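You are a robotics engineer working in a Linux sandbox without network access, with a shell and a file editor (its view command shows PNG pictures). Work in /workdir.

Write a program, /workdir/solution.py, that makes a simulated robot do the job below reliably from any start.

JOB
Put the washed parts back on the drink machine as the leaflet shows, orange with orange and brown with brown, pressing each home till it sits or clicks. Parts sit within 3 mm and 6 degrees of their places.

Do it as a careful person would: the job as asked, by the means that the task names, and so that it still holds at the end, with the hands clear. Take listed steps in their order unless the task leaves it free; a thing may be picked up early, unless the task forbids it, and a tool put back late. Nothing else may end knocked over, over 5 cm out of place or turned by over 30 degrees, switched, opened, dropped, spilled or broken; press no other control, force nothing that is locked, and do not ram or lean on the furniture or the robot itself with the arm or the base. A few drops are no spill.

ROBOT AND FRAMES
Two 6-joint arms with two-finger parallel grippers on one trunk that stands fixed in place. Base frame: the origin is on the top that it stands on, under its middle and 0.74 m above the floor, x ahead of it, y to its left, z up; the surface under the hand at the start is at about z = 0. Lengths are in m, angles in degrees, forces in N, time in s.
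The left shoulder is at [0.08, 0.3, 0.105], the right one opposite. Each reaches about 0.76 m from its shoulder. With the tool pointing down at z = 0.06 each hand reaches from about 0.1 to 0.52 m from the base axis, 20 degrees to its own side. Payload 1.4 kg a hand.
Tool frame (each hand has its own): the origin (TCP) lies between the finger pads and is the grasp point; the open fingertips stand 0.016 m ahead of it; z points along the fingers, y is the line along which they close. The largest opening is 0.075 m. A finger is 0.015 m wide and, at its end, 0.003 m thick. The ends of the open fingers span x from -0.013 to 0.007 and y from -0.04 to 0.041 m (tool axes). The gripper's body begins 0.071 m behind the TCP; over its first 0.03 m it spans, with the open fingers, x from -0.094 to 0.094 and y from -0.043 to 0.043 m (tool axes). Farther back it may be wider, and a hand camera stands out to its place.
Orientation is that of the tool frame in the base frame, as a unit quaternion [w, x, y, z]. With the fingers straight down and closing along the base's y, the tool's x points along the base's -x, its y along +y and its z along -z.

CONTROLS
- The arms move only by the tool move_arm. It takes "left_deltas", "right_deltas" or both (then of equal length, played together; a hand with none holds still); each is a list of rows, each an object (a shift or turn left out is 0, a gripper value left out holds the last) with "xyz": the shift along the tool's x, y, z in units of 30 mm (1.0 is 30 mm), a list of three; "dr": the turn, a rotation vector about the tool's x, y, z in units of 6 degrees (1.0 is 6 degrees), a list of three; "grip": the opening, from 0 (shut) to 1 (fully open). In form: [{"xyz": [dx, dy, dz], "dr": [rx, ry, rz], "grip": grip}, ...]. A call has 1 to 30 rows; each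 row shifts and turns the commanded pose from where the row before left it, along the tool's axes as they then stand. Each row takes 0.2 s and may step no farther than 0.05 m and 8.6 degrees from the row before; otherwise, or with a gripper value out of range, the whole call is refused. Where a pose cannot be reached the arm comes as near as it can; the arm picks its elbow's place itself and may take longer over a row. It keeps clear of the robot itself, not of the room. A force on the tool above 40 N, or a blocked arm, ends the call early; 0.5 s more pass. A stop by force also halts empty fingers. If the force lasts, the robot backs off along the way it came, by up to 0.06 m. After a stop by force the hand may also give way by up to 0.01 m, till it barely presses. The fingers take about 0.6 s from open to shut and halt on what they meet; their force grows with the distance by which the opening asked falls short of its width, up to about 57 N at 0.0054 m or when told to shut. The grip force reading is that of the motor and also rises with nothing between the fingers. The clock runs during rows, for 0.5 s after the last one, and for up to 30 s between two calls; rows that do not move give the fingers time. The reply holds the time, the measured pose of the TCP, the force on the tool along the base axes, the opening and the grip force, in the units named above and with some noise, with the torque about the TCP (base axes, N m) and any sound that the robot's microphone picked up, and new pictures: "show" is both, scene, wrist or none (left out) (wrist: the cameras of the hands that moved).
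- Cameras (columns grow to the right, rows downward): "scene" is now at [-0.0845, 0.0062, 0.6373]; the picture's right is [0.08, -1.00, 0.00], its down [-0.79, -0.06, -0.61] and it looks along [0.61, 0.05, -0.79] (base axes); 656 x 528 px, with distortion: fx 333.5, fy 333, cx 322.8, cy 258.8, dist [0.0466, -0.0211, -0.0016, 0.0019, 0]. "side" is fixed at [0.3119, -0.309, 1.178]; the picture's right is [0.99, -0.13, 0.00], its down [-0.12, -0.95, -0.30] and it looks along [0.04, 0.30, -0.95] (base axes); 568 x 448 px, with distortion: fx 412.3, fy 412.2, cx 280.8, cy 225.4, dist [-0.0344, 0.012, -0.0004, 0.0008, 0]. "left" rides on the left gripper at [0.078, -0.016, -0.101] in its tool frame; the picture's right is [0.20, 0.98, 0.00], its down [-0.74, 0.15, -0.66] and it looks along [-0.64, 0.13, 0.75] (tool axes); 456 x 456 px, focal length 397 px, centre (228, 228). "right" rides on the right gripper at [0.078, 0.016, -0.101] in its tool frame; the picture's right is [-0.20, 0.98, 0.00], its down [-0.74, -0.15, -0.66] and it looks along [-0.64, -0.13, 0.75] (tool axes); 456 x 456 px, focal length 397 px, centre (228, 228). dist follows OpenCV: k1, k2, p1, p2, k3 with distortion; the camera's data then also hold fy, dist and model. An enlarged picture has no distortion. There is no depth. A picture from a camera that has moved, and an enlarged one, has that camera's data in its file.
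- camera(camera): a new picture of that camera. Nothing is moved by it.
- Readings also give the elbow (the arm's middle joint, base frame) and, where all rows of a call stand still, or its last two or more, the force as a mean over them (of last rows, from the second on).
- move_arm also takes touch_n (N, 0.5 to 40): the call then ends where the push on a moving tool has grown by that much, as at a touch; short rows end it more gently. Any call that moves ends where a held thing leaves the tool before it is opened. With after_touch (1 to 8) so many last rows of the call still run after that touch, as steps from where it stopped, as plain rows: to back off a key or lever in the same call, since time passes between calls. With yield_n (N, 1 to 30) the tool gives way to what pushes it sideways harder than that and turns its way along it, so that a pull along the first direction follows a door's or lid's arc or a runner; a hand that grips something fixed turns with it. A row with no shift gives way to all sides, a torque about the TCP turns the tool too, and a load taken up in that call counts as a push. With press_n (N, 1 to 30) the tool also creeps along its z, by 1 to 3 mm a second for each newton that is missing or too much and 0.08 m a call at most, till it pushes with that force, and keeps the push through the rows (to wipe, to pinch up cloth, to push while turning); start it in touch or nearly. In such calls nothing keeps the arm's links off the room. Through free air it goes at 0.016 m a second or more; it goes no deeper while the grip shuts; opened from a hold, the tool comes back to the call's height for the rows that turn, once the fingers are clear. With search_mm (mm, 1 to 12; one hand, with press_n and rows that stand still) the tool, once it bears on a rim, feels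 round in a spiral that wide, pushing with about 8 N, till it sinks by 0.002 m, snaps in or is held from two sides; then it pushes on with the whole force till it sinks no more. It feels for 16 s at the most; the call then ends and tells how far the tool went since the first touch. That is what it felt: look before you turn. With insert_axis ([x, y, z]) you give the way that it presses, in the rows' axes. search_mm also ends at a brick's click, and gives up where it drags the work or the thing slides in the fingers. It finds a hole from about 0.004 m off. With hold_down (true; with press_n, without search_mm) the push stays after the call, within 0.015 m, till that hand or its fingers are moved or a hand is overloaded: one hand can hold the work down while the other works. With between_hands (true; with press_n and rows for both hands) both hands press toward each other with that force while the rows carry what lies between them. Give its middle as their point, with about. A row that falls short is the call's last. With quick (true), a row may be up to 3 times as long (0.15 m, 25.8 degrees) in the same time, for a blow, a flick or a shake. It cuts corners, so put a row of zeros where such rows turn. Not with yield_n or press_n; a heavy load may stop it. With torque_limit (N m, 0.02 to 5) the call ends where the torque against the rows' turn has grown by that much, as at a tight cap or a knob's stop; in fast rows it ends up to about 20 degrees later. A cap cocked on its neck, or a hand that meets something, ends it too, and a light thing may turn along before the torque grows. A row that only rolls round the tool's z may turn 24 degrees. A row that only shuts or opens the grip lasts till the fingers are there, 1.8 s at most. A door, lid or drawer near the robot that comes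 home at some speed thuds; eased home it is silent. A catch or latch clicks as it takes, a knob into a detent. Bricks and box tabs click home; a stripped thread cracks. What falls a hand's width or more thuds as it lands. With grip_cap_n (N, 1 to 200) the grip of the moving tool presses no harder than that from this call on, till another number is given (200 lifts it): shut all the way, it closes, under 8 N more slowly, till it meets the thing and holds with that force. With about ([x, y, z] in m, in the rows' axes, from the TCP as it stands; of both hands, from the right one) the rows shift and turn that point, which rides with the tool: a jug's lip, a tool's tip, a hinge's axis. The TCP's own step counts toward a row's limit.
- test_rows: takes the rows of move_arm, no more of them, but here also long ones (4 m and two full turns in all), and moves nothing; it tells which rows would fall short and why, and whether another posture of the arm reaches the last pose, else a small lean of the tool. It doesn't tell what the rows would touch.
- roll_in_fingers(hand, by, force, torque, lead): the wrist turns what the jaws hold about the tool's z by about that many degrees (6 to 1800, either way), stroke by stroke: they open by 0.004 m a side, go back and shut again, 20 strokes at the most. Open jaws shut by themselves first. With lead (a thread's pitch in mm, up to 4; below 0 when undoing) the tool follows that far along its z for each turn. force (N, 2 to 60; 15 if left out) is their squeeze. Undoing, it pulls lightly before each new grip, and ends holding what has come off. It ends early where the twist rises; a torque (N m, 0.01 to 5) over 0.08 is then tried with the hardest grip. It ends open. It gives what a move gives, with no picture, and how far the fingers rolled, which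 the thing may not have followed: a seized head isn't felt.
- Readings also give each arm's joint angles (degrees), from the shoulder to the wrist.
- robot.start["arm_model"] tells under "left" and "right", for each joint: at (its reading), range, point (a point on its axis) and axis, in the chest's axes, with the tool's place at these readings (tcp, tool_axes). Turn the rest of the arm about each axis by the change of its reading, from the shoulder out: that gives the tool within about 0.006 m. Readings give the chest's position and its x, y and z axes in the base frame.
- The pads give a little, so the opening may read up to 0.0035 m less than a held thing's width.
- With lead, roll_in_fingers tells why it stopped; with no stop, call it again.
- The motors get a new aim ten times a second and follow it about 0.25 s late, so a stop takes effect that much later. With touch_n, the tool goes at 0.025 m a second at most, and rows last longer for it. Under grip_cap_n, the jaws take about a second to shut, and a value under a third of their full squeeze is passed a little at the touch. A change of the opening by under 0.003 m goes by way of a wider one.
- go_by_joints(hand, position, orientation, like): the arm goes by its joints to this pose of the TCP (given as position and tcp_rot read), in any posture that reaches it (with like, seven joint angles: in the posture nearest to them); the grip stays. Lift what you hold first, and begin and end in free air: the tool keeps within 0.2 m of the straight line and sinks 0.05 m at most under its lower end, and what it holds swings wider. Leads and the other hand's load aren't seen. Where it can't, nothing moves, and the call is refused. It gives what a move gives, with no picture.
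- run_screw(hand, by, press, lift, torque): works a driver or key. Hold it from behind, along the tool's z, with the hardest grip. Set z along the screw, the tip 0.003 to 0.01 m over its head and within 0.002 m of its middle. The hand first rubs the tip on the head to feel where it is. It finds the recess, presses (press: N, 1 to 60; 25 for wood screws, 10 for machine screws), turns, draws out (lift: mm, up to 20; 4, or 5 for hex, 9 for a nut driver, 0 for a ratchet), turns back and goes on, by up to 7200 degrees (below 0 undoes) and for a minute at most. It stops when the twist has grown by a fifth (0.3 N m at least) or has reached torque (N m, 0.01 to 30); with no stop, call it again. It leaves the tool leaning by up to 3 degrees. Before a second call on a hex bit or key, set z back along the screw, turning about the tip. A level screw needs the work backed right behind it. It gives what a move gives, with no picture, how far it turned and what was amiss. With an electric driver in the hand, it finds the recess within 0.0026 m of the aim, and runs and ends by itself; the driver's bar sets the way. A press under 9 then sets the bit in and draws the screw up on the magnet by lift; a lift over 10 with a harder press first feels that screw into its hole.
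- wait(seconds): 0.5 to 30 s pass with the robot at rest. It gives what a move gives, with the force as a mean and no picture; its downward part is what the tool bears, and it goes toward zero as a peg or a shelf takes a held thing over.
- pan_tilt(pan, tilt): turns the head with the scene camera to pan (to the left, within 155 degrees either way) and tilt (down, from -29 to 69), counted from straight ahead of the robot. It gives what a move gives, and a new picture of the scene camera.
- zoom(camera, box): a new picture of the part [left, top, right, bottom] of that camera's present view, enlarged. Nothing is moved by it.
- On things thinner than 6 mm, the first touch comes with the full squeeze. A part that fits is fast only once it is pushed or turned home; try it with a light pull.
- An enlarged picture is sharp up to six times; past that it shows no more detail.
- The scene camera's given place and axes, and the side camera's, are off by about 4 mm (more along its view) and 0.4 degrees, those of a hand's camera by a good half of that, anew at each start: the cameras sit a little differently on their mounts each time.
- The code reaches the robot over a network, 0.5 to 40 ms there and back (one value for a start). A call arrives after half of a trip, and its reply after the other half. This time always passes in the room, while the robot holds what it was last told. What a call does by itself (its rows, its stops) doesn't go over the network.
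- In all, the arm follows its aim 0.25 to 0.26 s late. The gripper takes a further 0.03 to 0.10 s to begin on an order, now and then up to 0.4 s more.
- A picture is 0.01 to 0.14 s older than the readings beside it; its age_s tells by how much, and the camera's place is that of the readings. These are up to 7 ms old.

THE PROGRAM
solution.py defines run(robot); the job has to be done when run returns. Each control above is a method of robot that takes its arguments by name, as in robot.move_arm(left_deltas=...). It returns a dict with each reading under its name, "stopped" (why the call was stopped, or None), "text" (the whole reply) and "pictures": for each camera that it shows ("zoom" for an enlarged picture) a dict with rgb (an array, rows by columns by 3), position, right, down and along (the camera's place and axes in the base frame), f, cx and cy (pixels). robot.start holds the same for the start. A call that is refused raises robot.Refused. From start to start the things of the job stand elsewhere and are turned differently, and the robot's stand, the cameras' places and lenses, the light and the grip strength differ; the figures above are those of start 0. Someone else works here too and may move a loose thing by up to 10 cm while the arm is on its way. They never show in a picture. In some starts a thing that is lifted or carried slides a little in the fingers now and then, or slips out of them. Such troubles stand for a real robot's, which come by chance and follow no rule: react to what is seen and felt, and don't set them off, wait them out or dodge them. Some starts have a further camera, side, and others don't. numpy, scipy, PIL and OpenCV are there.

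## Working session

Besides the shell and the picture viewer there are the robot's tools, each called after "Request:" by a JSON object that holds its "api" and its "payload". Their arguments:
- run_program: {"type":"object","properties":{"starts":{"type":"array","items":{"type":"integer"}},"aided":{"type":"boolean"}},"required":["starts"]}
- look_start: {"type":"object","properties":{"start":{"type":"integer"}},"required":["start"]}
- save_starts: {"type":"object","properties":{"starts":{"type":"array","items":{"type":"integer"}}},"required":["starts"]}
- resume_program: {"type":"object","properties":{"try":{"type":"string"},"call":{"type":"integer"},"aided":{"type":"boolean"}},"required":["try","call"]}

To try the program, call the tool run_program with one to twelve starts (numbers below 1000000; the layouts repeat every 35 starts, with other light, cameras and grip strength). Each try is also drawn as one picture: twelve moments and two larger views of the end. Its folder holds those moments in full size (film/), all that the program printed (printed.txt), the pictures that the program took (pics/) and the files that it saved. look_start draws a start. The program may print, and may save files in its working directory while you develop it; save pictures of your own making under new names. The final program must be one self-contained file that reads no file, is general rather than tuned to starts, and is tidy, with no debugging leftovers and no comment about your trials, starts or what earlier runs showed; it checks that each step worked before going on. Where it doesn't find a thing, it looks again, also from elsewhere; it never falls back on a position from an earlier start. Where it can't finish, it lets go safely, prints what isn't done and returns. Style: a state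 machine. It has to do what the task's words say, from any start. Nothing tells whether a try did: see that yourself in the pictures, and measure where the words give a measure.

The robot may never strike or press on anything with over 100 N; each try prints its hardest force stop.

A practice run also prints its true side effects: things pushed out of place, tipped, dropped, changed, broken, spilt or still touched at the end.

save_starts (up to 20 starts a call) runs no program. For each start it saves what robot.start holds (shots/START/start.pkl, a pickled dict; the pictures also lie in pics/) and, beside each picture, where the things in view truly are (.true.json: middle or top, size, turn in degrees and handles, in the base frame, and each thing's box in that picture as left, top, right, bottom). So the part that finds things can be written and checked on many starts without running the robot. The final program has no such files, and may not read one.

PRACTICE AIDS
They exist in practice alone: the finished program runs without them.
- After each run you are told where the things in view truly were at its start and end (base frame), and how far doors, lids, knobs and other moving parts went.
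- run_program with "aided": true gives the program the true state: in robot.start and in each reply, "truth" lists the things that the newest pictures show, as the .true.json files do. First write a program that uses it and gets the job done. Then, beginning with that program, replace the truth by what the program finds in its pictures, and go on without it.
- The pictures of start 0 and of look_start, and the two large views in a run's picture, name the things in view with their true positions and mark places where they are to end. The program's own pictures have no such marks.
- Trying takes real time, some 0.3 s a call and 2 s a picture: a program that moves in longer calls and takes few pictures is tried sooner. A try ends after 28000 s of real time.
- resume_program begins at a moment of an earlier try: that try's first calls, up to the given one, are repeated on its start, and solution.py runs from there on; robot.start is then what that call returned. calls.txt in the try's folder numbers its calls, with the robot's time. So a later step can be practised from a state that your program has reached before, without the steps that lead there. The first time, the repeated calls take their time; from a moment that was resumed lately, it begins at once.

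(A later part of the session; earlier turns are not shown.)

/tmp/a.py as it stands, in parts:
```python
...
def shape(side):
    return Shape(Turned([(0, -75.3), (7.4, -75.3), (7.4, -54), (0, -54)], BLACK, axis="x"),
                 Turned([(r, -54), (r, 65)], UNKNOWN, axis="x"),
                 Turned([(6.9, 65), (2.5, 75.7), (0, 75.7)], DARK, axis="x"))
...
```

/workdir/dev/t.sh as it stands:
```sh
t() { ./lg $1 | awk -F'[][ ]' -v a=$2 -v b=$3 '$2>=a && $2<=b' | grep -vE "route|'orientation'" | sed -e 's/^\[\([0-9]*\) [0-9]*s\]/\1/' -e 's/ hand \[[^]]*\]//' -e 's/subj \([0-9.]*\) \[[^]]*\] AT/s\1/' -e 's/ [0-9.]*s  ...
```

Request:
{"api": "run_program", "payload": {"starts": [13,14,15,16,17,18,19,0], "aided": true}}

```text
start 13: the program ran to its end; ended at 4016 s after 1953 calls; force stops 1, the hardest at 40 N; side effects: none; picture: runs/026_start13/film.png
truly, at the start (base frame, m): mixing funnel middle [0.26, 0.188, 0.028], turned -90.0 degrees; steam trap middle [0.265, 0.105, 0.016], turned -90.0 degrees; auger middle [0.4, 0.125, 0.023], turned -90.0 degrees; mixing funnel middle [0.223, -0.362, 0.028], turned -82.0 degrees; steam trap middle [0.217, -0.279, 0.016], turned -82.0 degrees; auger middle [0.353, -0.28, 0.023], turned -82.0 degrees; drip pan middle [0.54, 0.19, 0.017], turned -90.0 degrees; drip grille middle [0.505, -0.355, 0.019], turned -82.0 degrees; front panel middle [0.373, -0.237, 0.036], turned 8.0 degrees; outlet nozzle middle [0.26, 0.255, 0.025], turned -90.0 degrees; orange canister middle [0.4, 0.198, 0.048], turned -90.0 degrees; powder chute middle [0.262, 0.328, 0.03], turned -90.0 degrees; canister lid middle [0.405, 0.295, 0.019], turned -90.0 degrees; outlet nozzle middle [0.233, -0.428, 0.025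], turned -82.0 degrees; cocoa canister middle [0.364, -0.353, 0.048], turned -82.0 degrees; powder chute middle [0.245, -0.501, 0.03], turned -82.0 degrees
truly, at the end (base frame, m): mixing funnel middle [0.26, 0.188, 0.028], turned -90.0 degrees; steam trap middle [0.265, 0.105, 0.016], turned -90.0 degrees; auger middle [0.366, -0.01, 0.196], turned -91.0 degrees; mixing funnel middle [0.223, -0.358, 0.028], turned -82.0 degrees; steam trap middle [0.238, -0.297, 0.016], turned -82.0 degrees; auger middle [0.371, -0.396, 0.016], turned -86.0 degrees; drip pan middle [0.151, -0.05, 0.009], turned -93.0 degrees; drip grille middle [0.505, -0.353, 0.019], turned -82.0 degrees; front panel middle [0.135, -0.064, 0.021], turned 144.0 degrees; outlet nozzle middle [0.304, 0.066, 0.022], turned 40.0 degrees; orange canister middle [0.375, -0.01, 0.213], turned -91.0 degrees; powder chute middle [0.086, -0.104, 0.023], turned 156.0 degrees; canister lid middle [0.39, -0.015, 0.262], turned -87.0 degrees; outlet nozzle middle [0.289, -0.11, 0.121], turned -83.0 degrees; cocoa canister middle [0.365, -0.116, 0.219], turned -116.0 degrees; powder chute middle [0.287, -0.014, 0.15], turned 86.0 degrees
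Not done: pan (no grip reaches it), grille, left nozzle, right nozzle, left funnel, right funnel, left trap, right trap, left canister, right canister, left auger, right auger, left chute, right chute, left lid, right lid, panel
Not done: left nozzle (it was not found), right nozzle, left funnel, right funnel, left trap, right trap, left canister, right canister, left auger, right auger, left chute, right chute, left lid, right lid, panel
Not done: right funnel (it is not where it was), right trap, left canister, right canister, left auger, right auger, left chute, right chute, left lid, right lid, panel
Not done: right auger (no grip reaches it), left chute, right chute, left lid, right lid, panel
Not done: left chute (it was not found), right chute, left lid, right lid, panel
Not done: right lid (no grip reaches it), panel
Not done: panel (stopped in row 1 (right hand): the force on the tool passed its limit at 40 N (the readings are from after the stop); the commanded pose is now the measured one)

start 14: the program ran to its end; ended at 1792 s after 1077 calls; force stops 0; side effects: none; picture: runs/026_start14/film.png
truly, at the start (base frame, m): mixing funnel middle [0.219, 0.306, 0.028], turned -92.0 degrees; steam trap middle [0.221, 0.223, 0.016], turned -92.0 degrees; auger middle [0.357, 0.238, 0.023], turned -92.0 degrees; mixing funnel middle [0.242, -0.212, 0.028], turned -90.0 degrees; steam trap middle [0.247, -0.129, 0.016], turned -90.0 degrees; auger middle [0.382, -0.148, 0.023], turned -90.0 degrees; drip pan middle [0.499, 0.298, 0.017], turned -92.0 degrees; drip grille middle [0.523, -0.242, 0.019], turned -90.0 degrees; front panel middle [0.407, -0.108, 0.036], turned 0.0 degrees; outlet nozzle middle [0.222, 0.373, 0.025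], turned -92.0 degrees; orange canister middle [0.359, 0.311, 0.048], turned -92.0 degrees; powder chute middle [0.226, 0.446, 0.03], turned -92.0 degrees; canister lid middle [0.368, 0.408, 0.019], turned -92.0 degrees; outlet nozzle middle [0.243, -0.279, 0.025], turned -90.0 degrees; cocoa canister middle [0.382, -0.221, 0.048], turned -90.0 degrees; powder chute middle [0.245, -0.352, 0.03], turned -90.0 degrees
truly, at the end (base frame, m): mixing funnel middle [0.289, 0.09, 0.148], turned 171.0 degrees; steam trap middle [0.29, 0.089, 0.168], turned -39.0 degrees; auger middle [0.365, 0.09, 0.196], turned -90.0 degrees; mixing funnel middle [0.289, -0.01, 0.148], turned -24.0 degrees; steam trap middle [0.29, -0.01, 0.168], turned -165.0 degrees; auger middle [0.366, -0.01, 0.196], turned -91.0 degrees; drip pan middle [0.277, 0.04, 0.017], turned -90.0 degrees; drip grille middle [0.278, 0.04, 0.03], turned -90.0 degrees; front panel middle [0.251, 0.04, 0.153], turned -90.0 degrees; outlet nozzle middle [0.289, 0.09, 0.121], turned 165.0 degrees; orange canister middle [0.375, 0.09, 0.212], turned -90.0 degrees; powder chute middle [0.305, 0.09, 0.202], turned -90.0 degrees; canister lid middle [0.39, 0.09, 0.258], turned -90.0 degrees; outlet nozzle middle [0.289, -0.01, 0.121], turned -153.0 degrees; cocoa canister middle [0.375, -0.01, 0.212], turned -90.0 degrees; powder chute middle [0.305, -0.01, 0.202], turned -90.0 degrees

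start 15: the program ran to its end; ended at 1715 s after 1160 calls; force stops 0; side effects: none; picture: runs/026_start15/film.png
truly, at the start (base frame, m): mixing funnel middle [0.23, 0.305, 0.028], turned -92.0 degrees; steam trap middle [0.232, 0.222, 0.016], turned -92.0 degrees; auger middle [0.368, 0.238, 0.023], turned -92.0 degrees; mixing funnel middle [0.248, -0.238, 0.028], turned -89.0 degrees; steam trap middle [0.252, -0.155, 0.016], turned -89.0 degrees; auger middle [0.387, -0.173, 0.023], turned -89.0 degrees; drip pan middle [0.51, 0.299, 0.017], turned -92.0 degrees; drip grille middle [0.529, -0.266, 0.019], turned -89.0 degrees; front panel middle [0.412, -0.133, 0.036], turned 1.0 degrees; outlet nozzle middle [0.232, 0.372, 0.025], turned -92.0 degrees; orange canister middle [0.37, 0.312, 0.048], turned -92.0 degrees; powder chute middle [0.236, 0.445, 0.03], turned -92.0 degrees; canister lid middle [0.378, 0.408, 0.019], turned -92.0 degrees; outlet nozzle middle [0.249, -0.305, 0.025], turned -89.0 degrees; cocoa canister middle [0.389, -0.246, 0.048], turned -89.0 degrees; powder chute middle [0.252, -0.378, 0.03], turned -89.0 degrees
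truly, at the end (base frame, m): mixing funnel middle [0.23, 0.306, 0.028], turned -92.0 degrees; steam trap middle [0.232, 0.223, 0.016], turned -92.0 degrees; auger middle [0.366, 0.09, 0.195], turned -90.0 degrees; mixing funnel middle [0.289, -0.01, 0.148], turned -165.0 degrees; steam trap middle [0.288, -0.011, 0.168], turned -166.0 degrees; auger middle [0.15, 0.228, 0.008], turned 0.0 degrees; drip pan middle [0.277, 0.04, 0.017], turned -91.0 degrees; drip grille middle [0.277, 0.041, 0.03], turned -91.0 degrees; front panel middle [0.251, 0.04, 0.153], turned -90.0 degrees; outlet nozzle middle [0.163, 0.112, 0.011], turned -99.0 degrees; orange canister middle [0.375, 0.09, 0.212], turned -90.0 degrees; powder chute middle [0.305, 0.09, 0.202], turned -90.0 degrees; canister lid middle [0.39, 0.09, 0.258], turned -90.0 degrees; outlet nozzle middle [0.289, -0.01, 0.121], turned 15.0 degrees; cocoa canister middle [0.375, -0.01, 0.212], turned -90.0 degrees; powder chute middle [0.305, -0.009, 0.202], turned -91.0 degrees
Not done: left nozzle (it was not found), right nozzle, left funnel, right funnel, left trap, right trap, left canister, right canister, left auger, right auger, left chute, right chute, left lid, right lid, panel
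Not done: right auger (the pose is out of reach), left chute, right chute, left lid, right lid, panel

start 16: the program ran to its end; ended at 2411 s after 1478 calls; force stops 0; side effects: none; picture: runs/026_start16/film.png
truly, at the start (base frame, m): mixing funnel middle [0.249, 0.296, 0.028], turned -91.0 degrees; steam trap middle [0.252, 0.213, 0.016], turned -91.0 degrees; auger middle [0.387, 0.23, 0.023], turned -91.0 degrees; mixing funnel middle [0.295, -0.223, 0.028], turned -94.0 degrees; steam trap middle [0.306, -0.141, 0.016], turned -94.0 degrees; auger middle [0.439, -0.171, 0.023], turned -94.0 degrees; drip pan middle [0.529, 0.291, 0.017], turned -91.0 degrees; drip grille middle [0.572, -0.276, 0.019], turned -94.0 degrees; front panel middle [0.467, -0.133, 0.036], turned -4.0 degrees; outlet nozzle middle [0.25, 0.363, 0.025], turned -91.0 degrees; orange canister middle [0.389, 0.303, 0.048], turned -91.0 degrees; powder chute middle [0.254, 0.436, 0.03], turned -91.0 degrees; canister lid middle [0.396, 0.4, 0.019], turned -91.0 degrees; outlet nozzle middle [0.29, -0.29, 0.025], turned -94.0 degrees; cocoa canister middle [0.434, -0.244, 0.048], turned -94.0 degrees; powder chute middle [0.286, -0.363, 0.03], turned -94.0 degrees
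truly, at the end (base frame, m): mixing funnel middle [0.289, 0.09, 0.148], turned -30.0 degrees; steam trap middle [0.289, 0.089, 0.168], turned -30.0 degrees; mixing funnel middle [0.289, -0.01, 0.148], turned -155.0 degrees; steam trap middle [0.289, -0.011, 0.168], turned 174.0 degrees; auger middle [0.427, -0.184, 0.023], turned -99.0 degrees; drip pan middle [0.278, 0.041, 0.017], turned -90.0 degrees; drip grille middle [0.277, 0.04, 0.03], turned -90.0 degrees; front panel middle [0.318, -0.282, 0.011], turned 83.0 degrees; outlet nozzle middle [0.289, 0.09, 0.121], turned 165.0 degrees; orange canister middle [0.375, 0.09, 0.212], turned -90.0 degrees; powder chute middle [0.305, 0.09, 0.202], turned -90.0 degrees; canister lid middle [0.39, 0.09, 0.258], turned -90.0 degrees; outlet nozzle middle [0.289, -0.01, 0.121], turned -62.0 degrees; cocoa canister middle [0.375, -0.01, 0.212], turned -90.0 degrees; powder chute middle [0.078, 0.069, 0.021], turned -56.0 degrees; canister lid middle [0.39, -0.01, 0.258], turned -90.0 degrees
Not done: right auger (it lies badly in the hand), left chute, right chute, left lid, right lid, panel
Not done: right chute (it does not go in), left lid, right lid, panel
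Not done: panel (no grip reaches it)

start 17: the program ran to its end; ended at 1818 s after 1107 calls; force stops 0; side effects: none; picture: runs/026_start17/film.png
truly, at the start (base frame, m): mixing funnel middle [0.286, 0.305, 0.028], turned -93.0 degrees; steam trap middle [0.287, 0.222, 0.016], turned -93.0 degrees; auger middle [0.423, 0.236, 0.023], turned -93.0 degrees; mixing funnel middle [0.267, -0.244, 0.028], turned -92.0 degrees; steam trap middle [0.275, -0.161, 0.016], turned -92.0 degrees; auger middle [0.409, -0.186, 0.023], turned -92.0 degrees; drip pan middle [0.566, 0.295, 0.017], turned -93.0 degrees; drip grille middle [0.546, -0.285, 0.019], turned -92.0 degrees; front panel middle [0.436, -0.146, 0.036], turned -2.0 degrees; outlet nozzle middle [0.289, 0.372, 0.025], turned -93.0 degrees; orange canister middle [0.426, 0.309, 0.048], turned -93.0 degrees; powder chute middle [0.294, 0.445, 0.03], turned -93.0 degrees; canister lid middle [0.436, 0.406, 0.019], turned -93.0 degrees; outlet nozzle middle [0.265, -0.311, 0.025], turned -92.0 degrees; cocoa canister middle [0.407, -0.259, 0.048], turned -92.0 degrees; powder chute middle [0.265, -0.384, 0.03], turned -92.0 degrees
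truly, at the end (base frame, m): mixing funnel middle [0.289, 0.09, 0.148], turned 31.0 degrees; steam trap middle [0.289, 0.091, 0.168], turned -32.0 degrees; mixing funnel middle [0.289, -0.01, 0.148], turned -138.0 degrees; steam trap middle [0.288, -0.009, 0.168], turned -172.0 degrees; auger middle [0.359, -0.01, 0.195], turned 89.0 degrees; drip pan middle [0.278, 0.041, 0.017], turned -90.0 degrees; drip grille middle [0.277, 0.042, 0.03], turned -90.0 degrees; front panel middle [0.251, 0.04, 0.153], turned 90.0 degrees; outlet nozzle middle [0.289, 0.09, 0.121], turned 154.0 degrees; orange canister middle [0.375, 0.09, 0.212], turned -90.0 degrees; powder chute middle [0.305, 0.09, 0.202], turned -90.0 degrees; canister lid middle [0.39, 0.09, 0.258], turned -90.0 degrees; outlet nozzle middle [0.289, -0.01, 0.121], turned 15.0 degrees; cocoa canister middle [0.375, -0.01, 0.212], turned -90.0 degrees; powder chute middle [0.305, -0.01, 0.202], turned -91.0 degrees; canister lid middle [0.39, -0.01, 0.258], turned -90.0 degrees

start 18: the program ran to its end; ended at 2228 s after 1395 calls; force stops 0; side effects: none; picture: runs/026_start18/film.png
truly, at the start (base frame, m): mixing funnel middle [0.248, 0.295, 0.028], turned -89.0 degrees; steam trap middle [0.254, 0.212, 0.016], turned -89.0 degrees; auger middle [0.389, 0.234, 0.023], turned -89.0 degrees; mixing funnel middle [0.218, -0.228, 0.028], turned -89.0 degrees; steam trap middle [0.221, -0.145, 0.016], turned -89.0 degrees; auger middle [0.357, -0.162, 0.023], turned -89.0 degrees; drip pan middle [0.528, 0.301, 0.017], turned -89.0 degrees; drip grille middle [0.499, -0.253, 0.019], turned -89.0 degrees; front panel middle [0.381, -0.121, 0.036], turned 1.0 degrees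; outlet nozzle middle [0.247, 0.362, 0.025], turned -89.0 degrees; orange canister middle [0.388, 0.307, 0.048], turned -89.0 degrees; powder chute middle [0.248, 0.435, 0.03], turned -89.0 degrees; canister lid middle [0.391, 0.404, 0.019], turned -89.0 degrees; outlet nozzle middle [0.22, -0.295, 0.025], turned -89.0 degrees; cocoa canister middle [0.358, -0.235, 0.048], turned -89.0 degrees; powder chute middle [0.224, -0.368, 0.03], turned -89.0 degrees
truly, at the end (base frame, m): mixing funnel middle [0.27, 0.26, 0.025], turned -59.0 degrees; steam trap middle [0.281, 0.103, 0.146], turned 19.0 degrees; auger middle [0.28, 0.078, 0.145], turned 9.0 degrees; mixing funnel middle [0.289, -0.011, 0.148], turned -154.0 degrees; steam trap middle [0.289, -0.011, 0.168], turned -25.0 degrees; auger middle [0.365, -0.01, 0.195], turned -90.0 degrees; drip pan middle [0.278, 0.04, 0.017], turned -90.0 degrees; drip grille middle [0.278, 0.04, 0.03], turned -90.0 degrees; front panel middle [0.251, 0.04, 0.153], turned -90.0 degrees; outlet nozzle middle [0.289, 0.09, 0.121], turned 165.0 degrees; orange canister middle [0.375, 0.09, 0.212], turned -90.0 degrees; powder chute middle [0.305, 0.09, 0.202], turned -90.0 degrees; canister lid middle [0.39, 0.09, 0.258], turned -90.0 degrees; outlet nozzle middle [0.289, -0.01, 0.121], turned 15.0 degrees; cocoa canister middle [0.375, -0.01, 0.212], turned -90.0 degrees; powder chute middle [0.305, -0.01, 0.202], turned -91.0 degrees
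Not done: left auger (it is not where it was), right auger, left chute, right chute, left lid, right lid, panel

start 19: the program ran to its end; ended at 2625 s after 1279 calls; force stops 0; side effects: none; picture: runs/026_start19/film.png
truly, at the start (base frame, m): mixing funnel middle [0.301, 0.296, 0.028], turned -90.0 degrees; steam trap middle [0.307, 0.213, 0.016], turned -90.0 degrees; auger middle [0.442, 0.234, 0.023], turned -90.0 degrees; mixing funnel middle [0.249, -0.235, 0.028], turned -91.0 degrees; steam trap middle [0.256, -0.152, 0.016], turned -91.0 degrees; auger middle [0.391, -0.175, 0.023], turned -91.0 degrees; drip pan middle [0.581, 0.3, 0.017], turned -90.0 degrees; drip grille middle [0.529, -0.273, 0.019], turned -91.0 degrees; front panel middle [0.417, -0.135, 0.036], turned -1.0 degrees; outlet nozzle middle [0.301, 0.363, 0.025], turned -90.0 degrees; orange canister middle [0.441, 0.307, 0.048], turned -90.0 degrees; powder chute middle [0.302, 0.436, 0.03], turned -90.0 degrees; canister lid middle [0.446, 0.404, 0.019], turned -90.0 degrees; outlet nozzle middle [0.248, -0.301, 0.025], turned -91.0 degrees; cocoa canister middle [0.389, -0.248, 0.048], turned -91.0 degrees; powder chute middle [0.248, -0.375, 0.03], turned -91.0 degrees
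truly, at the end (base frame, m): mixing funnel middle [0.289, 0.09, 0.148], turned -30.0 degrees; steam trap middle [0.29, 0.089, 0.168], turned -32.0 degrees; mixing funnel middle [0.247, -0.083, 0.026], turned 162.0 degrees; steam trap middle [0.256, -0.152, 0.016], turned -91.0 degrees; auger middle [0.366, -0.011, 0.195], turned -90.0 degrees; drip pan middle [0.278, 0.04, 0.017], turned -90.0 degrees; drip grille middle [0.172, 0.041, 0.025], turned -73.0 degrees; front panel middle [0.251, 0.04, 0.153], turned -90.0 degrees; outlet nozzle middle [0.289, 0.09, 0.121], turned -32.0 degrees; orange canister middle [0.375, 0.09, 0.212], turned -90.0 degrees; powder chute middle [0.305, 0.09, 0.202], turned -90.0 degrees; canister lid middle [0.39, 0.09, 0.258], turned -90.0 degrees; outlet nozzle middle [0.289, -0.01, 0.122], turned -155.0 degrees; cocoa canister middle [0.375, -0.01, 0.212], turned -90.0 degrees; powder chute middle [0.305, -0.01, 0.202], turned -90.0 degrees; canister lid middle [0.39, -0.01, 0.258], turned -90.0 degrees
Not done: grille (no grip reaches it), left nozzle, right nozzle, left funnel, right funnel, left trap, right trap, left canister, right canister, left auger, right auger, left chute, right chute, left lid, right lid, panel
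Not done: right funnel (it is not where it was), left trap, right trap, left canister, right canister, left auger, right auger, left chute, right chute, left lid, right lid, panel

start 0: the program ran to its end; ended at 3441 s after 1181 calls; force stops 0; side effects: none; picture: runs/026_start0/film.png
truly, at the start (base frame, m): mixing funnel middle [0.246, 0.306, 0.028], turned -90.0 degrees; steam trap middle [0.25, 0.223, 0.016], turned -90.0 degrees; auger middle [0.385, 0.242, 0.023], turned -90.0 degrees; mixing funnel middle [0.298, -0.243, 0.028], turned -90.0 degrees; steam trap middle [0.302, -0.16, 0.016], turned -90.0 degrees; auger middle [0.437, -0.18, 0.023], turned -90.0 degrees; drip pan middle [0.526, 0.306, 0.017], turned -90.0 degrees; drip grille middle [0.578, -0.274, 0.019], turned -90.0 degrees; front panel middle [0.462, -0.139, 0.036], turned 0.0 degrees; outlet nozzle middle [0.246, 0.373, 0.025], turned -90.0 degrees; orange canister middle [0.386, 0.315, 0.048], turned -90.0 degrees; powder chute middle [0.248, 0.446, 0.03], turned -90.0 degrees; canister lid middle [0.391, 0.412, 0.019], turned -90.0 degrees; outlet nozzle middle [0.298, -0.31, 0.025], turned -90.0 degrees; cocoa canister middle [0.438, -0.253, 0.048], turned -90.0 degrees; powder chute middle [0.3, -0.383, 0.03], turned -90.0 degrees
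truly, at the end (base frame, m): mixing funnel middle [0.246, 0.306, 0.028], turned -90.0 degrees; steam trap middle [0.25, 0.223, 0.016], turned -90.0 degrees; auger middle [0.365, 0.09, 0.196], turned -90.0 degrees; mixing funnel middle [0.289, -0.01, 0.148], turned -154.0 degrees; steam trap middle [0.289, -0.009, 0.168], turned -154.0 degrees; auger middle [0.438, -0.18, 0.023], turned -90.0 degrees; drip pan middle [0.278, 0.04, 0.017], turned -90.0 degrees; drip grille middle [0.278, 0.041, 0.03], turned -90.0 degrees; front panel middle [0.462, -0.141, 0.036], turned 0.0 degrees; outlet nozzle middle [0.297, 0.206, 0.019], turned -176.0 degrees; orange canister middle [0.375, 0.09, 0.212], turned -90.0 degrees; powder chute middle [0.305, 0.09, 0.202], turned -90.0 degrees; canister lid middle [0.39, 0.09, 0.258], turned -90.0 degrees; outlet nozzle middle [0.289, -0.01, 0.121], turned 15.0 degrees; cocoa canister middle [0.495, -0.099, 0.078], turned -30.0 degrees; powder chute middle [0.3, -0.383, 0.03], turned -90.0 degrees
Not done: left nozzle (no grip reaches it), right nozzle, left funnel, right funnel, left trap, right trap, left canister, right canister, left auger, right auger, left chute, right chute, left lid, right lid, panel
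Not done: right canister (no free way was found), left auger, right auger, left chute, right chute, left lid, right lid, panel
Not done: panel (no grip reaches it)
```

```bash
cd /workdir; python3 dev/stat.py 026
```

```text
026_start0 3440s pan@0 PcaeaeaeprS | gril@101 P^D=r | pan@146 S | gril@161  | Lnoz@164 Pc![DROP]?[x]?[x]?[x]?[x]?[x]?[x]B | Rnoz@288 =*r | Rfun@324 P![DROP]?P^[x]?P[x]?P[x]?P^^caepr | Rtra@439 P^![DROP]?P^caeaeaeae[x]aeaeaeae[x]aeaeaeae[x]..p[x]p[x]p[x]pr | Lcan@682 =*r | Rcan@712 P^c<thud>![DROP]?P[x]?P^[x]?P[x]?[x]?P[x]?[x]?P[x]?[x]?P[x]B | Laug@914 =rS | Lchu@972 P![DROP]?Pcaeaep*r | Llid@1030 Pcaeaep*r | pane@1080 P^[x]?[x]?[x]?[x]?[x]?[x]?[x]B
026_start13 4015s pan@0 P![DROP]?P^c[DROP]?[x]?[x]?[x]?[x]?[x]?[x]B | Lnoz@148 Pc<thud>![DROP]?[x]?[x]?[x]?[x]?[x]?[x]?[x]B | Rnoz@506 P[x]?=*r | Rfun@555 P[x]?P[x]?P[x]?P[x]?P[x]?P[x]B | Lcan@673 Pcaeaep*r | Rcan@735 P![DROP]?=*r | Laug@792 =rS | Raug@837 P^[x]?P[x]?P[x]?P[x]?P^c![DROP]?[x]?[x]?[x]?[x]?P[x]?[x]?[x]B | Lchu@1086 PDP[x]?P[x]?[x]?[x]?[x]?[x]?[x]?[x]B | Rchu@1385 P![DROP]?Pcaeaep*r | Llid@1444 P^DP^[x]?P[x]?P^^caep*r | Rlid@1531 Pc<thud>![DROP]?P[x]?[x]?[x]?P[x]?[x]?[x]?[x]?P[x]?[x]B | pane@1824 PDP^[x]cD<pop><pop><pop><pop>[DROP]?P[x]?P[x]?..[x]?P^[force]B
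026_start14 1791s pan@0 =rS | gril@63 PD^=[x]pr | pan@130 S^ | gril@145  | Lnoz@148 =*r | Rnoz@179 P![DROP]?=*r | Lfun@231 Pcaeaepr | Rfun@272 P^caepr | Ltra@305 =r | Rtra@343 =r | Lcan@376 =*r | Rcan@407 Pc^aep*r | Laug@437 =rS^[x]S^[x]S^[x]S^[x]S^[x]S<pop> | Raug@664 =rS | Lchu@709 P[x]?P[x]?P[x]?P[x]?P[x]?Pcaeaeaep*r | Rchu@855 P![DROP]?PDPcaeaep*r | Llid@938 Pcaeae*p*r | Rlid@993 PD=*r | pane@1040 =r
026_start15 1714s pan@0 =rS | gril@78 P[x]?P![DROP]?PD=r | pan@170 S^ | gril@184  | Lnoz@187 Pc<thud>![DROP]?P[x]?P^DP[x]?[x]?[x]?[x]?[x]?[x]?[x]B | Rnoz@567 =*r | Rfun@598 =r | Rtra@630 =r | Lcan@663 =*r | Rcan@698 =*r | Laug@729 [x]?P^^caeprS | Raug@802 P![DROP]?P^^DP^c[x]c[x]c[x]c[x]c[x]c[x]B | Lchu@875 Pcaeaeaeaep*r | Rchu@941 PDPcaeaep*r | Llid@1000 Pcaeaep*r | Rlid@1041 PDP[x]?=*r | pane@1111 Pcaeaepr
026_start16 2411s pan@0 P![DROP]?=rS | gril@99 P^D=[x]pr | pan@164 S^ | gril@178  | Lnoz@181 =*r | Rnoz@220 Pc![DROP]?PD[DROP]?PD=*r | Lfun@325 =r | Rfun@358 P^[DROP]?P[x]?P^[x]?P^![DROP]?P^caepr | Ltra@481 =r | Rtra@512 Pc<thud>![DROP]?=r | Lcan@569 =*r | Rcan@599 =*r | Laug@642 =rS | Raug@697 P^c[x]c[x]c[x]c[x]c[x]c[x]B[DROP]B | Lchu@721 P![DROP]?Pcaeaeaep*r | Rchu@797 PDPc<thud>![DROP]?Pcaea^eaeae[x]aeaeaeae[x]aea..aea^eaeae[x]B^ | Llid@1229 P![DROP]?=*r | Rlid@1281 PD=*r | pane@1335 Pc<thud><thud>![DROP]?P[x]?P[x]?P[x]?[x]?[x]?[x]?[x]?[x]?[x]B
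026_start17 1817s pan@0 P![DROP]?P^caeaeprS | gril@97 PD=r | pan@142 S^^ | gril@163  | Lnoz@166 P^caep*r | Rnoz@198 Pcaeaep*r | Lfun@236 Pc![DROP]?=r | Rfun@296 Pc![DROP]?P^caepr | Ltra@363 =r | Rtra@395 =r | Lcan@429 P![DROP]?=*r | Rcan@480 =*r | Laug@511 P^c<thud>![DROP]?P^caeprS | Raug@593 Pc<thud>![DROP]?P[x]?P[x]?P^^c^aeprS^[x]S^[x]S | Lchu@788 Pcaeaep*<pop>r | Rchu@827 P[x]?Pcaeaeaeaep*r | Llid@924 Pca*ep*r | Rlid@963 =*r | pane@999 Pc<thud>![DROP]?P[x]?P[x]?PD=r
026_start18 2228s pan@0 P![DROP]?=rS | gril@81 P^D=[x]pr | pan@141 S^ | gril@156  | Lnoz@159 =*r | Rnoz@189 =*r | Lfun@220 =r | Rfun@251 Pcaeaeaepr | Ltra@328 P![DROP]?=r | Rtra@385 Pc![DROP]?=r | Lcan@442 =*r | Rcan@478 Pcaeaep*r | Laug@541 Pcaeaep<pop>rS^[x]?P[x]?P^^c^aeprS^[x]?P^[x]?P..x]?P^[x]?P[x]B | Raug@863 =rS | Lchu@917 Pcaeaeaeae[x]aeaeaeaeae[x]aeaeaeae*pr | Rchu@1196 PDPcaeaeaep*r | Llid@1263 =**r | Rlid@1301 PD=*r | pane@1353 =r
026_start19 2624s pan@0 P^caeprS | gril@76 PDPc![DROP]?[x]?[x]?[x]?[x]?[x]?[x]B | Lnoz@217 Pc<thud>![DROP]?PDP[x]?=*r | Rnoz@320 P^c![DROP]?=[x]p*<pop>r^ | Lfun@392 =r | Rfun@427 Pc![DROP]?P[x]?P[x]?P[x]?P[x]?P[x]?P[x]B | Ltra@577 Pc![DROP]?=r | Lcan@636 =*r | Rcan@667 =*r | Laug@702 =rS^[x]S^[x]S<pop> | Raug@814 =rS^[x]S^[x]S^[x]S | Lchu@975 Pcaeaep*r | Rchu@1017 PDPcaeaep*r | Llid@1073 P![DROP]?Pcae*p*r | Rlid@1135 PDP^caep*r | pane@1183 =[x]p^[x]aeaepr
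```

```bash
cd /workdir; . dev/t.sh; cat lg; t 026_start14 455 664 170 | grep -v "^[0-9]* *\. [lr] [1-9] t" | head -120
```

```text
#!/bin/bash
# lg RUN [all]: compact log
f=$(ls -d /workdir/runs/$1*|head -1)/log.txt
if [ -n "$2" ]; then pat='^         '; else pat='^         |  \. [lr] [0-9]+ +t .*/[0-9]+ *$'; fi
grep -vE "$pat" $f | sed -e 's/delta \[[^]]*\]//' -e 's/  */ /g' -e 's/\[ /[/g' -e 's/ [0-9.]*s *$//' -e 's/\.\([] ]\)/\1/g' -e 's/-0\([] ]\)/0\1/g' | cut -c1-${W:-200}
456 l+ 0.66 s0.48 [-139.4 1.3 -0.8 -0.2 1.2 0.7] T [-140 2 0] -89,1 ERR [0.6 0.1 -1.3] 
463 l+ 0.66 s0.48 [-140.3 0.3 -0.8 -0.1 0.9 0.8] T [-141 0 0] -90,1 ERR [0.8 1.2 -1.3] 
470 l+ 0.67 s0.40 [-139.4 1.5 -2.7 0 0 0.5] T [-139 1 0] -91,0 ERR [-0.4 1.4 -2.2] 
470 == enter left auger
474 l+ 0.67 s0.48 [-130.8 1.3 -1 0.2 0.2 0 ] T [-131 0 0] -91,1 ERR [0.2 2.2 -1.5] 
474 == press left auger
480 l+ 0.7 s0.53 [-21.9 0.8 -1 -0.2 1.1 0.1] T [-23 0 0] -91,0 ERR [1.2 1.3 -1.5] 
480 == release left auger
482 == shove left auger
486 l+ 0.71 s0.67 [-22.1 0.8 -0.5 -0.2 0.4 0.3] T [-23 0 0] -91,0 ERR [0.9 1.3 0 ] GONE [left nozzle
502 == check left auger
505 shifted left auger True 0.40 [-7.5 0.1 0 0 0 0 ] NOW [357 92 196] up [0 0 1] T [-7 0 0] -91,1 ERR [0.1 0.6 0.5]
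505 l+ 0.71 s0.71 [-6.9 0.2 0.1 0 -0.2 0 ] T [-7 0 0] -91,1 ERR [0.2 0.6 0.6] 
507 l 0.65
509 r 0.69
512 l+ 0.72 s0.57 [-6.9 0.3 0.1 0 -0.1 -0.1] T [-7 0 0] -91,1 ERR [0.1 0.7 0.6] 
512 TROUBLE (it does not sit in its place) [check]
513 == recover left auger
515 == shove left auger
519 l+ 0.72 s0.70 [-7 0.2 0 0 -0.1 -0.1] T [-7 0 0] -91,1 ERR [0 0.6 0.6] 
533 == check left auger
536 shifted left auger True 0.37 [-5 0.2 -0.1 0 -0.1 -0.1] NOW [357 92 195] up [0 0 1] T [-7 0 0] -91,0 ERR [0 0.7 0.4]
536 l+ 0.72 s0.69 [-7.1 0.1 -0.2 0 0.1 -0.4] T [-7 0 0] -91,0 ERR [0 0.5 0.3] 
538 l 0.65
541 r 0.69
544 l+ 0.72 s0.57 [-7 0 -0.2 0 0.1 -0.3] T [-7 0 0] -91,0 ERR [0 0.5 0.3] 
544 TROUBLE (it does not sit in its place) [check]
545 == recover left auger
547 == shove left auger
551 l+ 0.72 s0.73 [-7.1 -0.1 -0.2 0 0.1 -0.4] T [-7 0 0] -91,0 ERR [0 0.4 0.3] 
567 == check left auger
570 shifted left auger True 0.44 [-6 -0.1 -0.1 0 0 0 ] NOW [357 92 195] up [0 0 1] T [-7 0 0] -91,0 ERR [0 0.4 0.3]
570 l+ 0.72 s0.69 [-7.1 -0.2 -0.2 0 -0.1 -0.1] T [-7 0 0] -91,0 ERR [-0.1 0.2 0.3] 
572 l 0.64
575 r 0.69
578 l+ 0.7 s0.55 [-7.1 -0.2 -0.2 0 -0.1 -0.4] T [-7 0 0] -91,0 ERR [0 0.2 0.3] 
578 TROUBLE (it does not sit in its place) [check]
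579 == recover left auger
581 == shove left auger
585 l+ 0.71 s0.71 [-7.1 -0.5 -0.2 0 0 -0.6] T [-7 0 0] -91,0 ERR [-0.1 0 0.3] 
601 == check left auger
604 shifted left auger True 0.44 [-4.7 0 -0.1 0 0 0 ] NOW [357 92 195] up [0 0 1] T [-7 0 0] -91,0 ERR [-0.1 0.5 0.4]
604 l+ 0.72 s0.73 [-7.2 -0.2 -0.2 0 -0.1 -0.2] T [-7 0 0] -91,0 ERR [-0.2 0.2 0.3] 
606 l 0.63
609 r 0.69
612 l+ 0.7 s0.56 [-7.1 -0.2 -0.2 0 0 -0.5] T [-7 0 0] -91,0 ERR [-0.1 0.2 0.3] 
612 TROUBLE (it does not sit in its place) [check]
613 == recover left auger
615 == shove left auger
619 l+ 0.71 s0.72 [-7.2 -0.4 -0.2 0 0 -0.6] T [-7 0 0] -91,0 ERR [-0.1 0.1 0.3] 
633 == check left auger
636 shifted left auger True 0.50 [-6 -0.6 0 0 0 0.2] NOW [357 91 195] up [0 0 1] T [-8 0 0] -90,0 ERR [0.6 -0.2 0.3]
636 l+ 0.72 s0.71 [-7.5 -0.9 -0.1 0 -0.1 0.1] T [-8 0 0] -90,0 ERR [0.5 -0.5 0.4] 
638 l 0.64
641 r 0.68
644 l+ 0.69 s0.53 [-7.5 -1 -0.1 0 -0.1 -0.2] T [-8 0 0] -90,0 ERR [0.6 -0.5 0.4] 
644 TROUBLE (it does not sit in its place) [check]
645 == recover left auger
647 == shove left auger
651 l+ 0.71 s0.73 [-7.5 -1.1 -0.1 0 -0.1 -0.2] T [-8 0 0] -90,0 ERR [0.5 -0.6 0.4] 
657  l 27 t 1042.1 F [-4.8, 2.8, -1.9] w 14.6/57 heard: pop
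661 == check left auger
664 l+ 0.7 s0.54 [0.3 0 0 0 0 0 ] T [0 0 0] -90,6 ERR [0.4 0.4 -0.5] 
664 == plan right auger
664 == pick right auger grasp right 4.2 [-69 -8 8 8 153 64] 14.8 False False
```

```bash
cd /workdir; ls runs/026_start14/p{37[6-9],38[0-9],48[0-9],50[0-9],51[0-2],66[0-4]}*.png 2>/dev/null | xargs -n1 basename | tr '\n' ' '; cd runs/026_start14; python3 ../../mont.py /tmp/m.png 3 1.2 p38{0,1,2,3,4,5}*left.png p50{3,4,5}*.png p51{1,2}*.png 2>&1 | tail -1; cat ../../mont.py
```

```text
p376zoom.png p378left.png p381left.png p383left.png p385right.png p387left.png p388zoom.png p389zoom.png p480zoom.png p484left.png p485zoom.png p486zoom.png p503left.png p504zoom.png p505zoom.png p507left.png p509right.png p510left.png p511zoom.png p512zoom.png p662left.png p663zoom.png p664zoom.png FileNotFoundError: [Errno 2] No such file or directory: 'p380*left.png'
import sys
from PIL import Image, ImageDraw
def mont(paths, out, cols=2, size=None, label=True):
    ims=[Image.open(p).convert('RGB') if isinstance(p,str) else Image.fromarray(p) for p in paths]
    if size: ims=[i.resize((int(i.width*size),int(i.height*size)),Image.LANCZOS) for i in ims]
    W=max(i.width for i in ims);H=max(i.height for i in ims)
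    rows=(len(ims)+cols-1)//cols
    m=Image.new('RGB',(cols*W,rows*H))
    for k,i in enumerate(ims):
        m.paste(i,((k%cols)*W,(k//cols)*H))
        if label and isinstance(paths[k],str):
            ImageDraw.Draw(m).text(((k%cols)*W+3,(k//cols)*H+3),'/'.join(paths[k].split('/')[-3:])[-34:],fill=(255,255,0))
    m.save(out)
if __name__=='__main__':
    mont(sys.argv[4:],sys.argv[1],int(sys.argv[2]),float(sys.argv[3]))
```

```bash
cd /workdir/runs/026_start14; python3 ../../mont.py /tmp/m.png 3 1.0 p378left.png p381left.png p389zoom.png p511zoom.png p512zoom.png p663zoom.png
```

```text
(no output)
```

View /tmp/m.png

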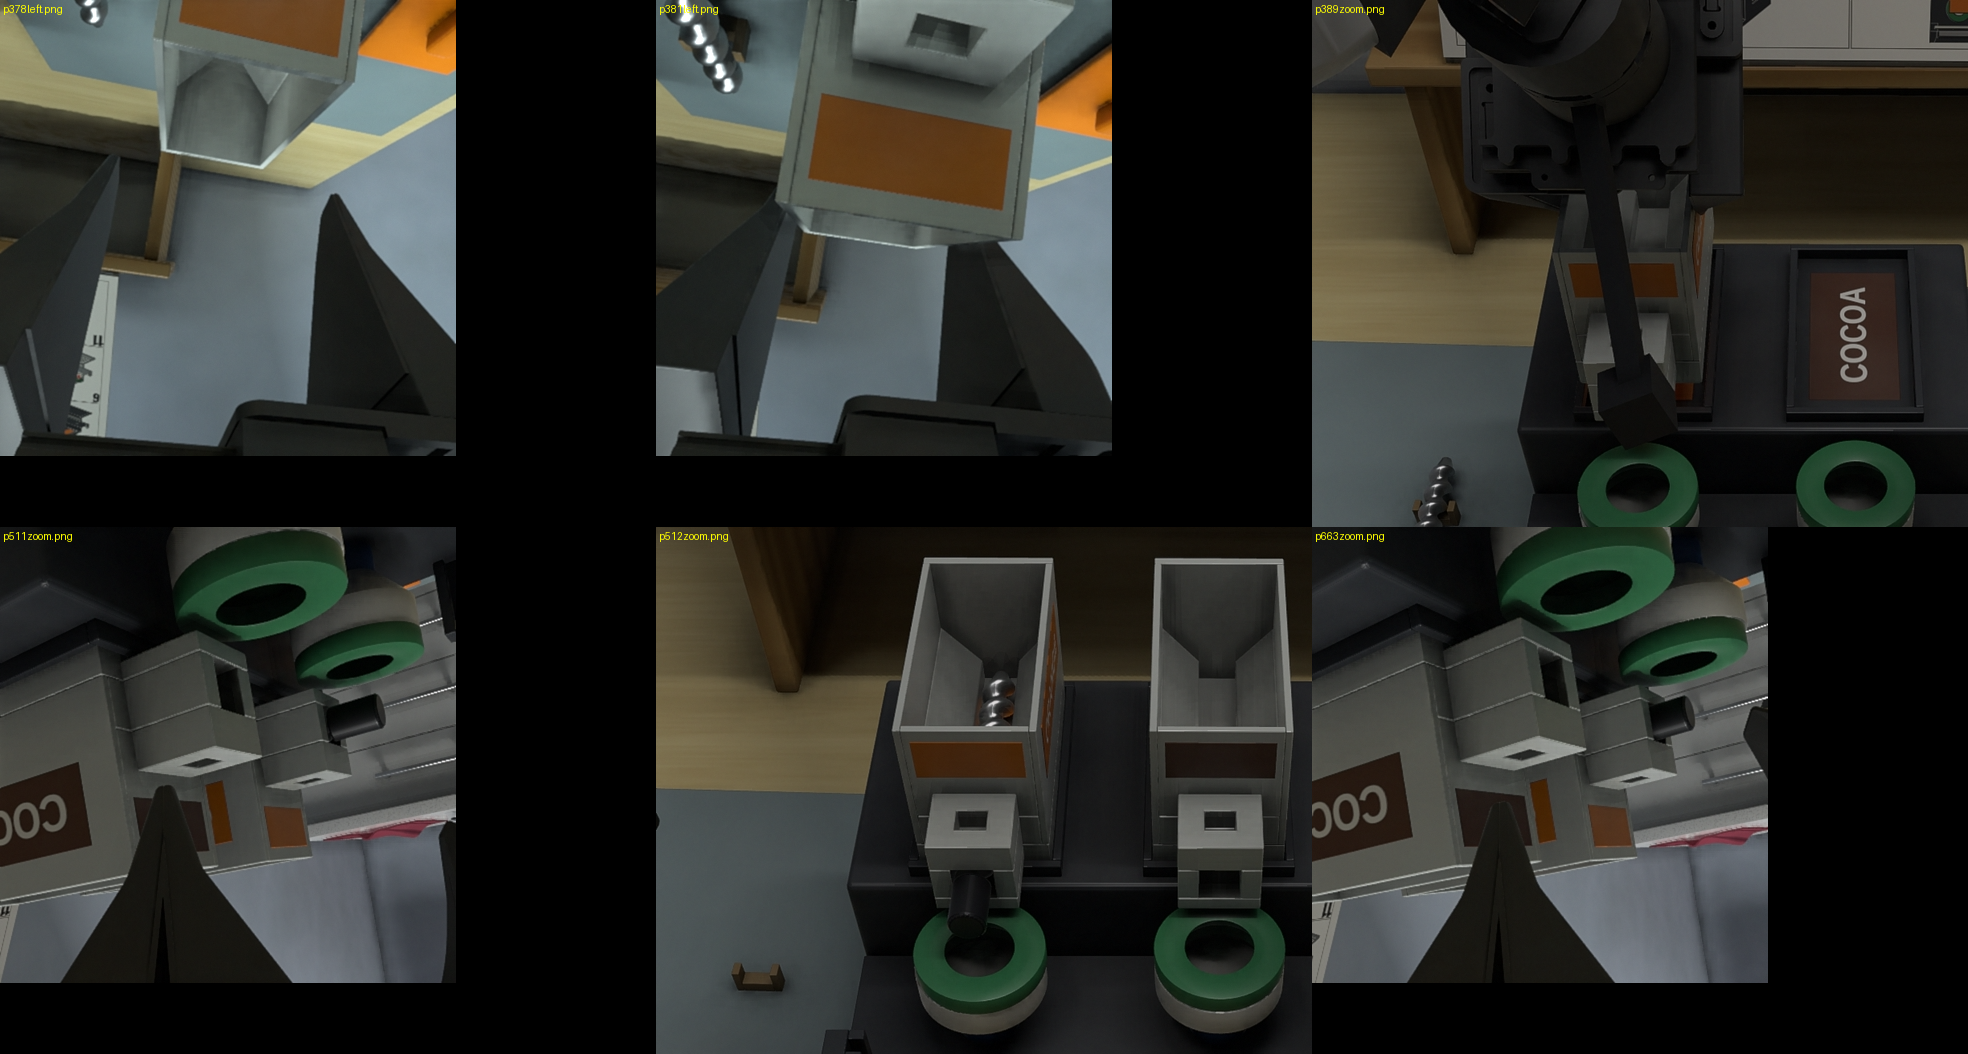

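```bash
cd /workdir/runs/026_start14; ls p4[3-5]*.png p49*.png | tr '\n' ' '; python3 - <<'EOF'
import cv2,numpy as np
def crop(f,x0,y0,x1,y1,flip=False,g=0.6):
    im=cv2.imread(f)[y0:y1,x0:x1]; im=(255*(im/255.)**g).astype(np.uint8)
    im=cv2.resize(im,(640,int(640*(y1-y0)/(x1-x0))),interpolation=cv2.INTER_CUBIC)
    out=np.zeros((640,640,3),np.uint8);im=im[::-1,::-1] if flip else im;out[:im.shape[0]]=im[:640];return out
a=[crop('p512zoom.png',250,270,390,410),crop('p511zoom.png',260,120,400,260,True),crop('p484left.png',0,0,456,456,True),
   crop('p439left.png',0,0,456,456,True),crop('p442left.png',0,0,456,456,True),crop('p510left.png',0,0,456,456,True)]
cv2.imwrite('/tmp/m.png',np.vstack([np.hstack(a[:3]),np.hstack(a[3:])]))
EOF
```

```text
p430zoom.png p435right.png p436zoom.png p437zoom.png p439left.png p442left.png p444left.png p446right.png p448left.png p449zoom.png p450zoom.png p454left.png p455zoom.png p456zoom.png ls: cannot access 'p49*.png': No such file or directory
```

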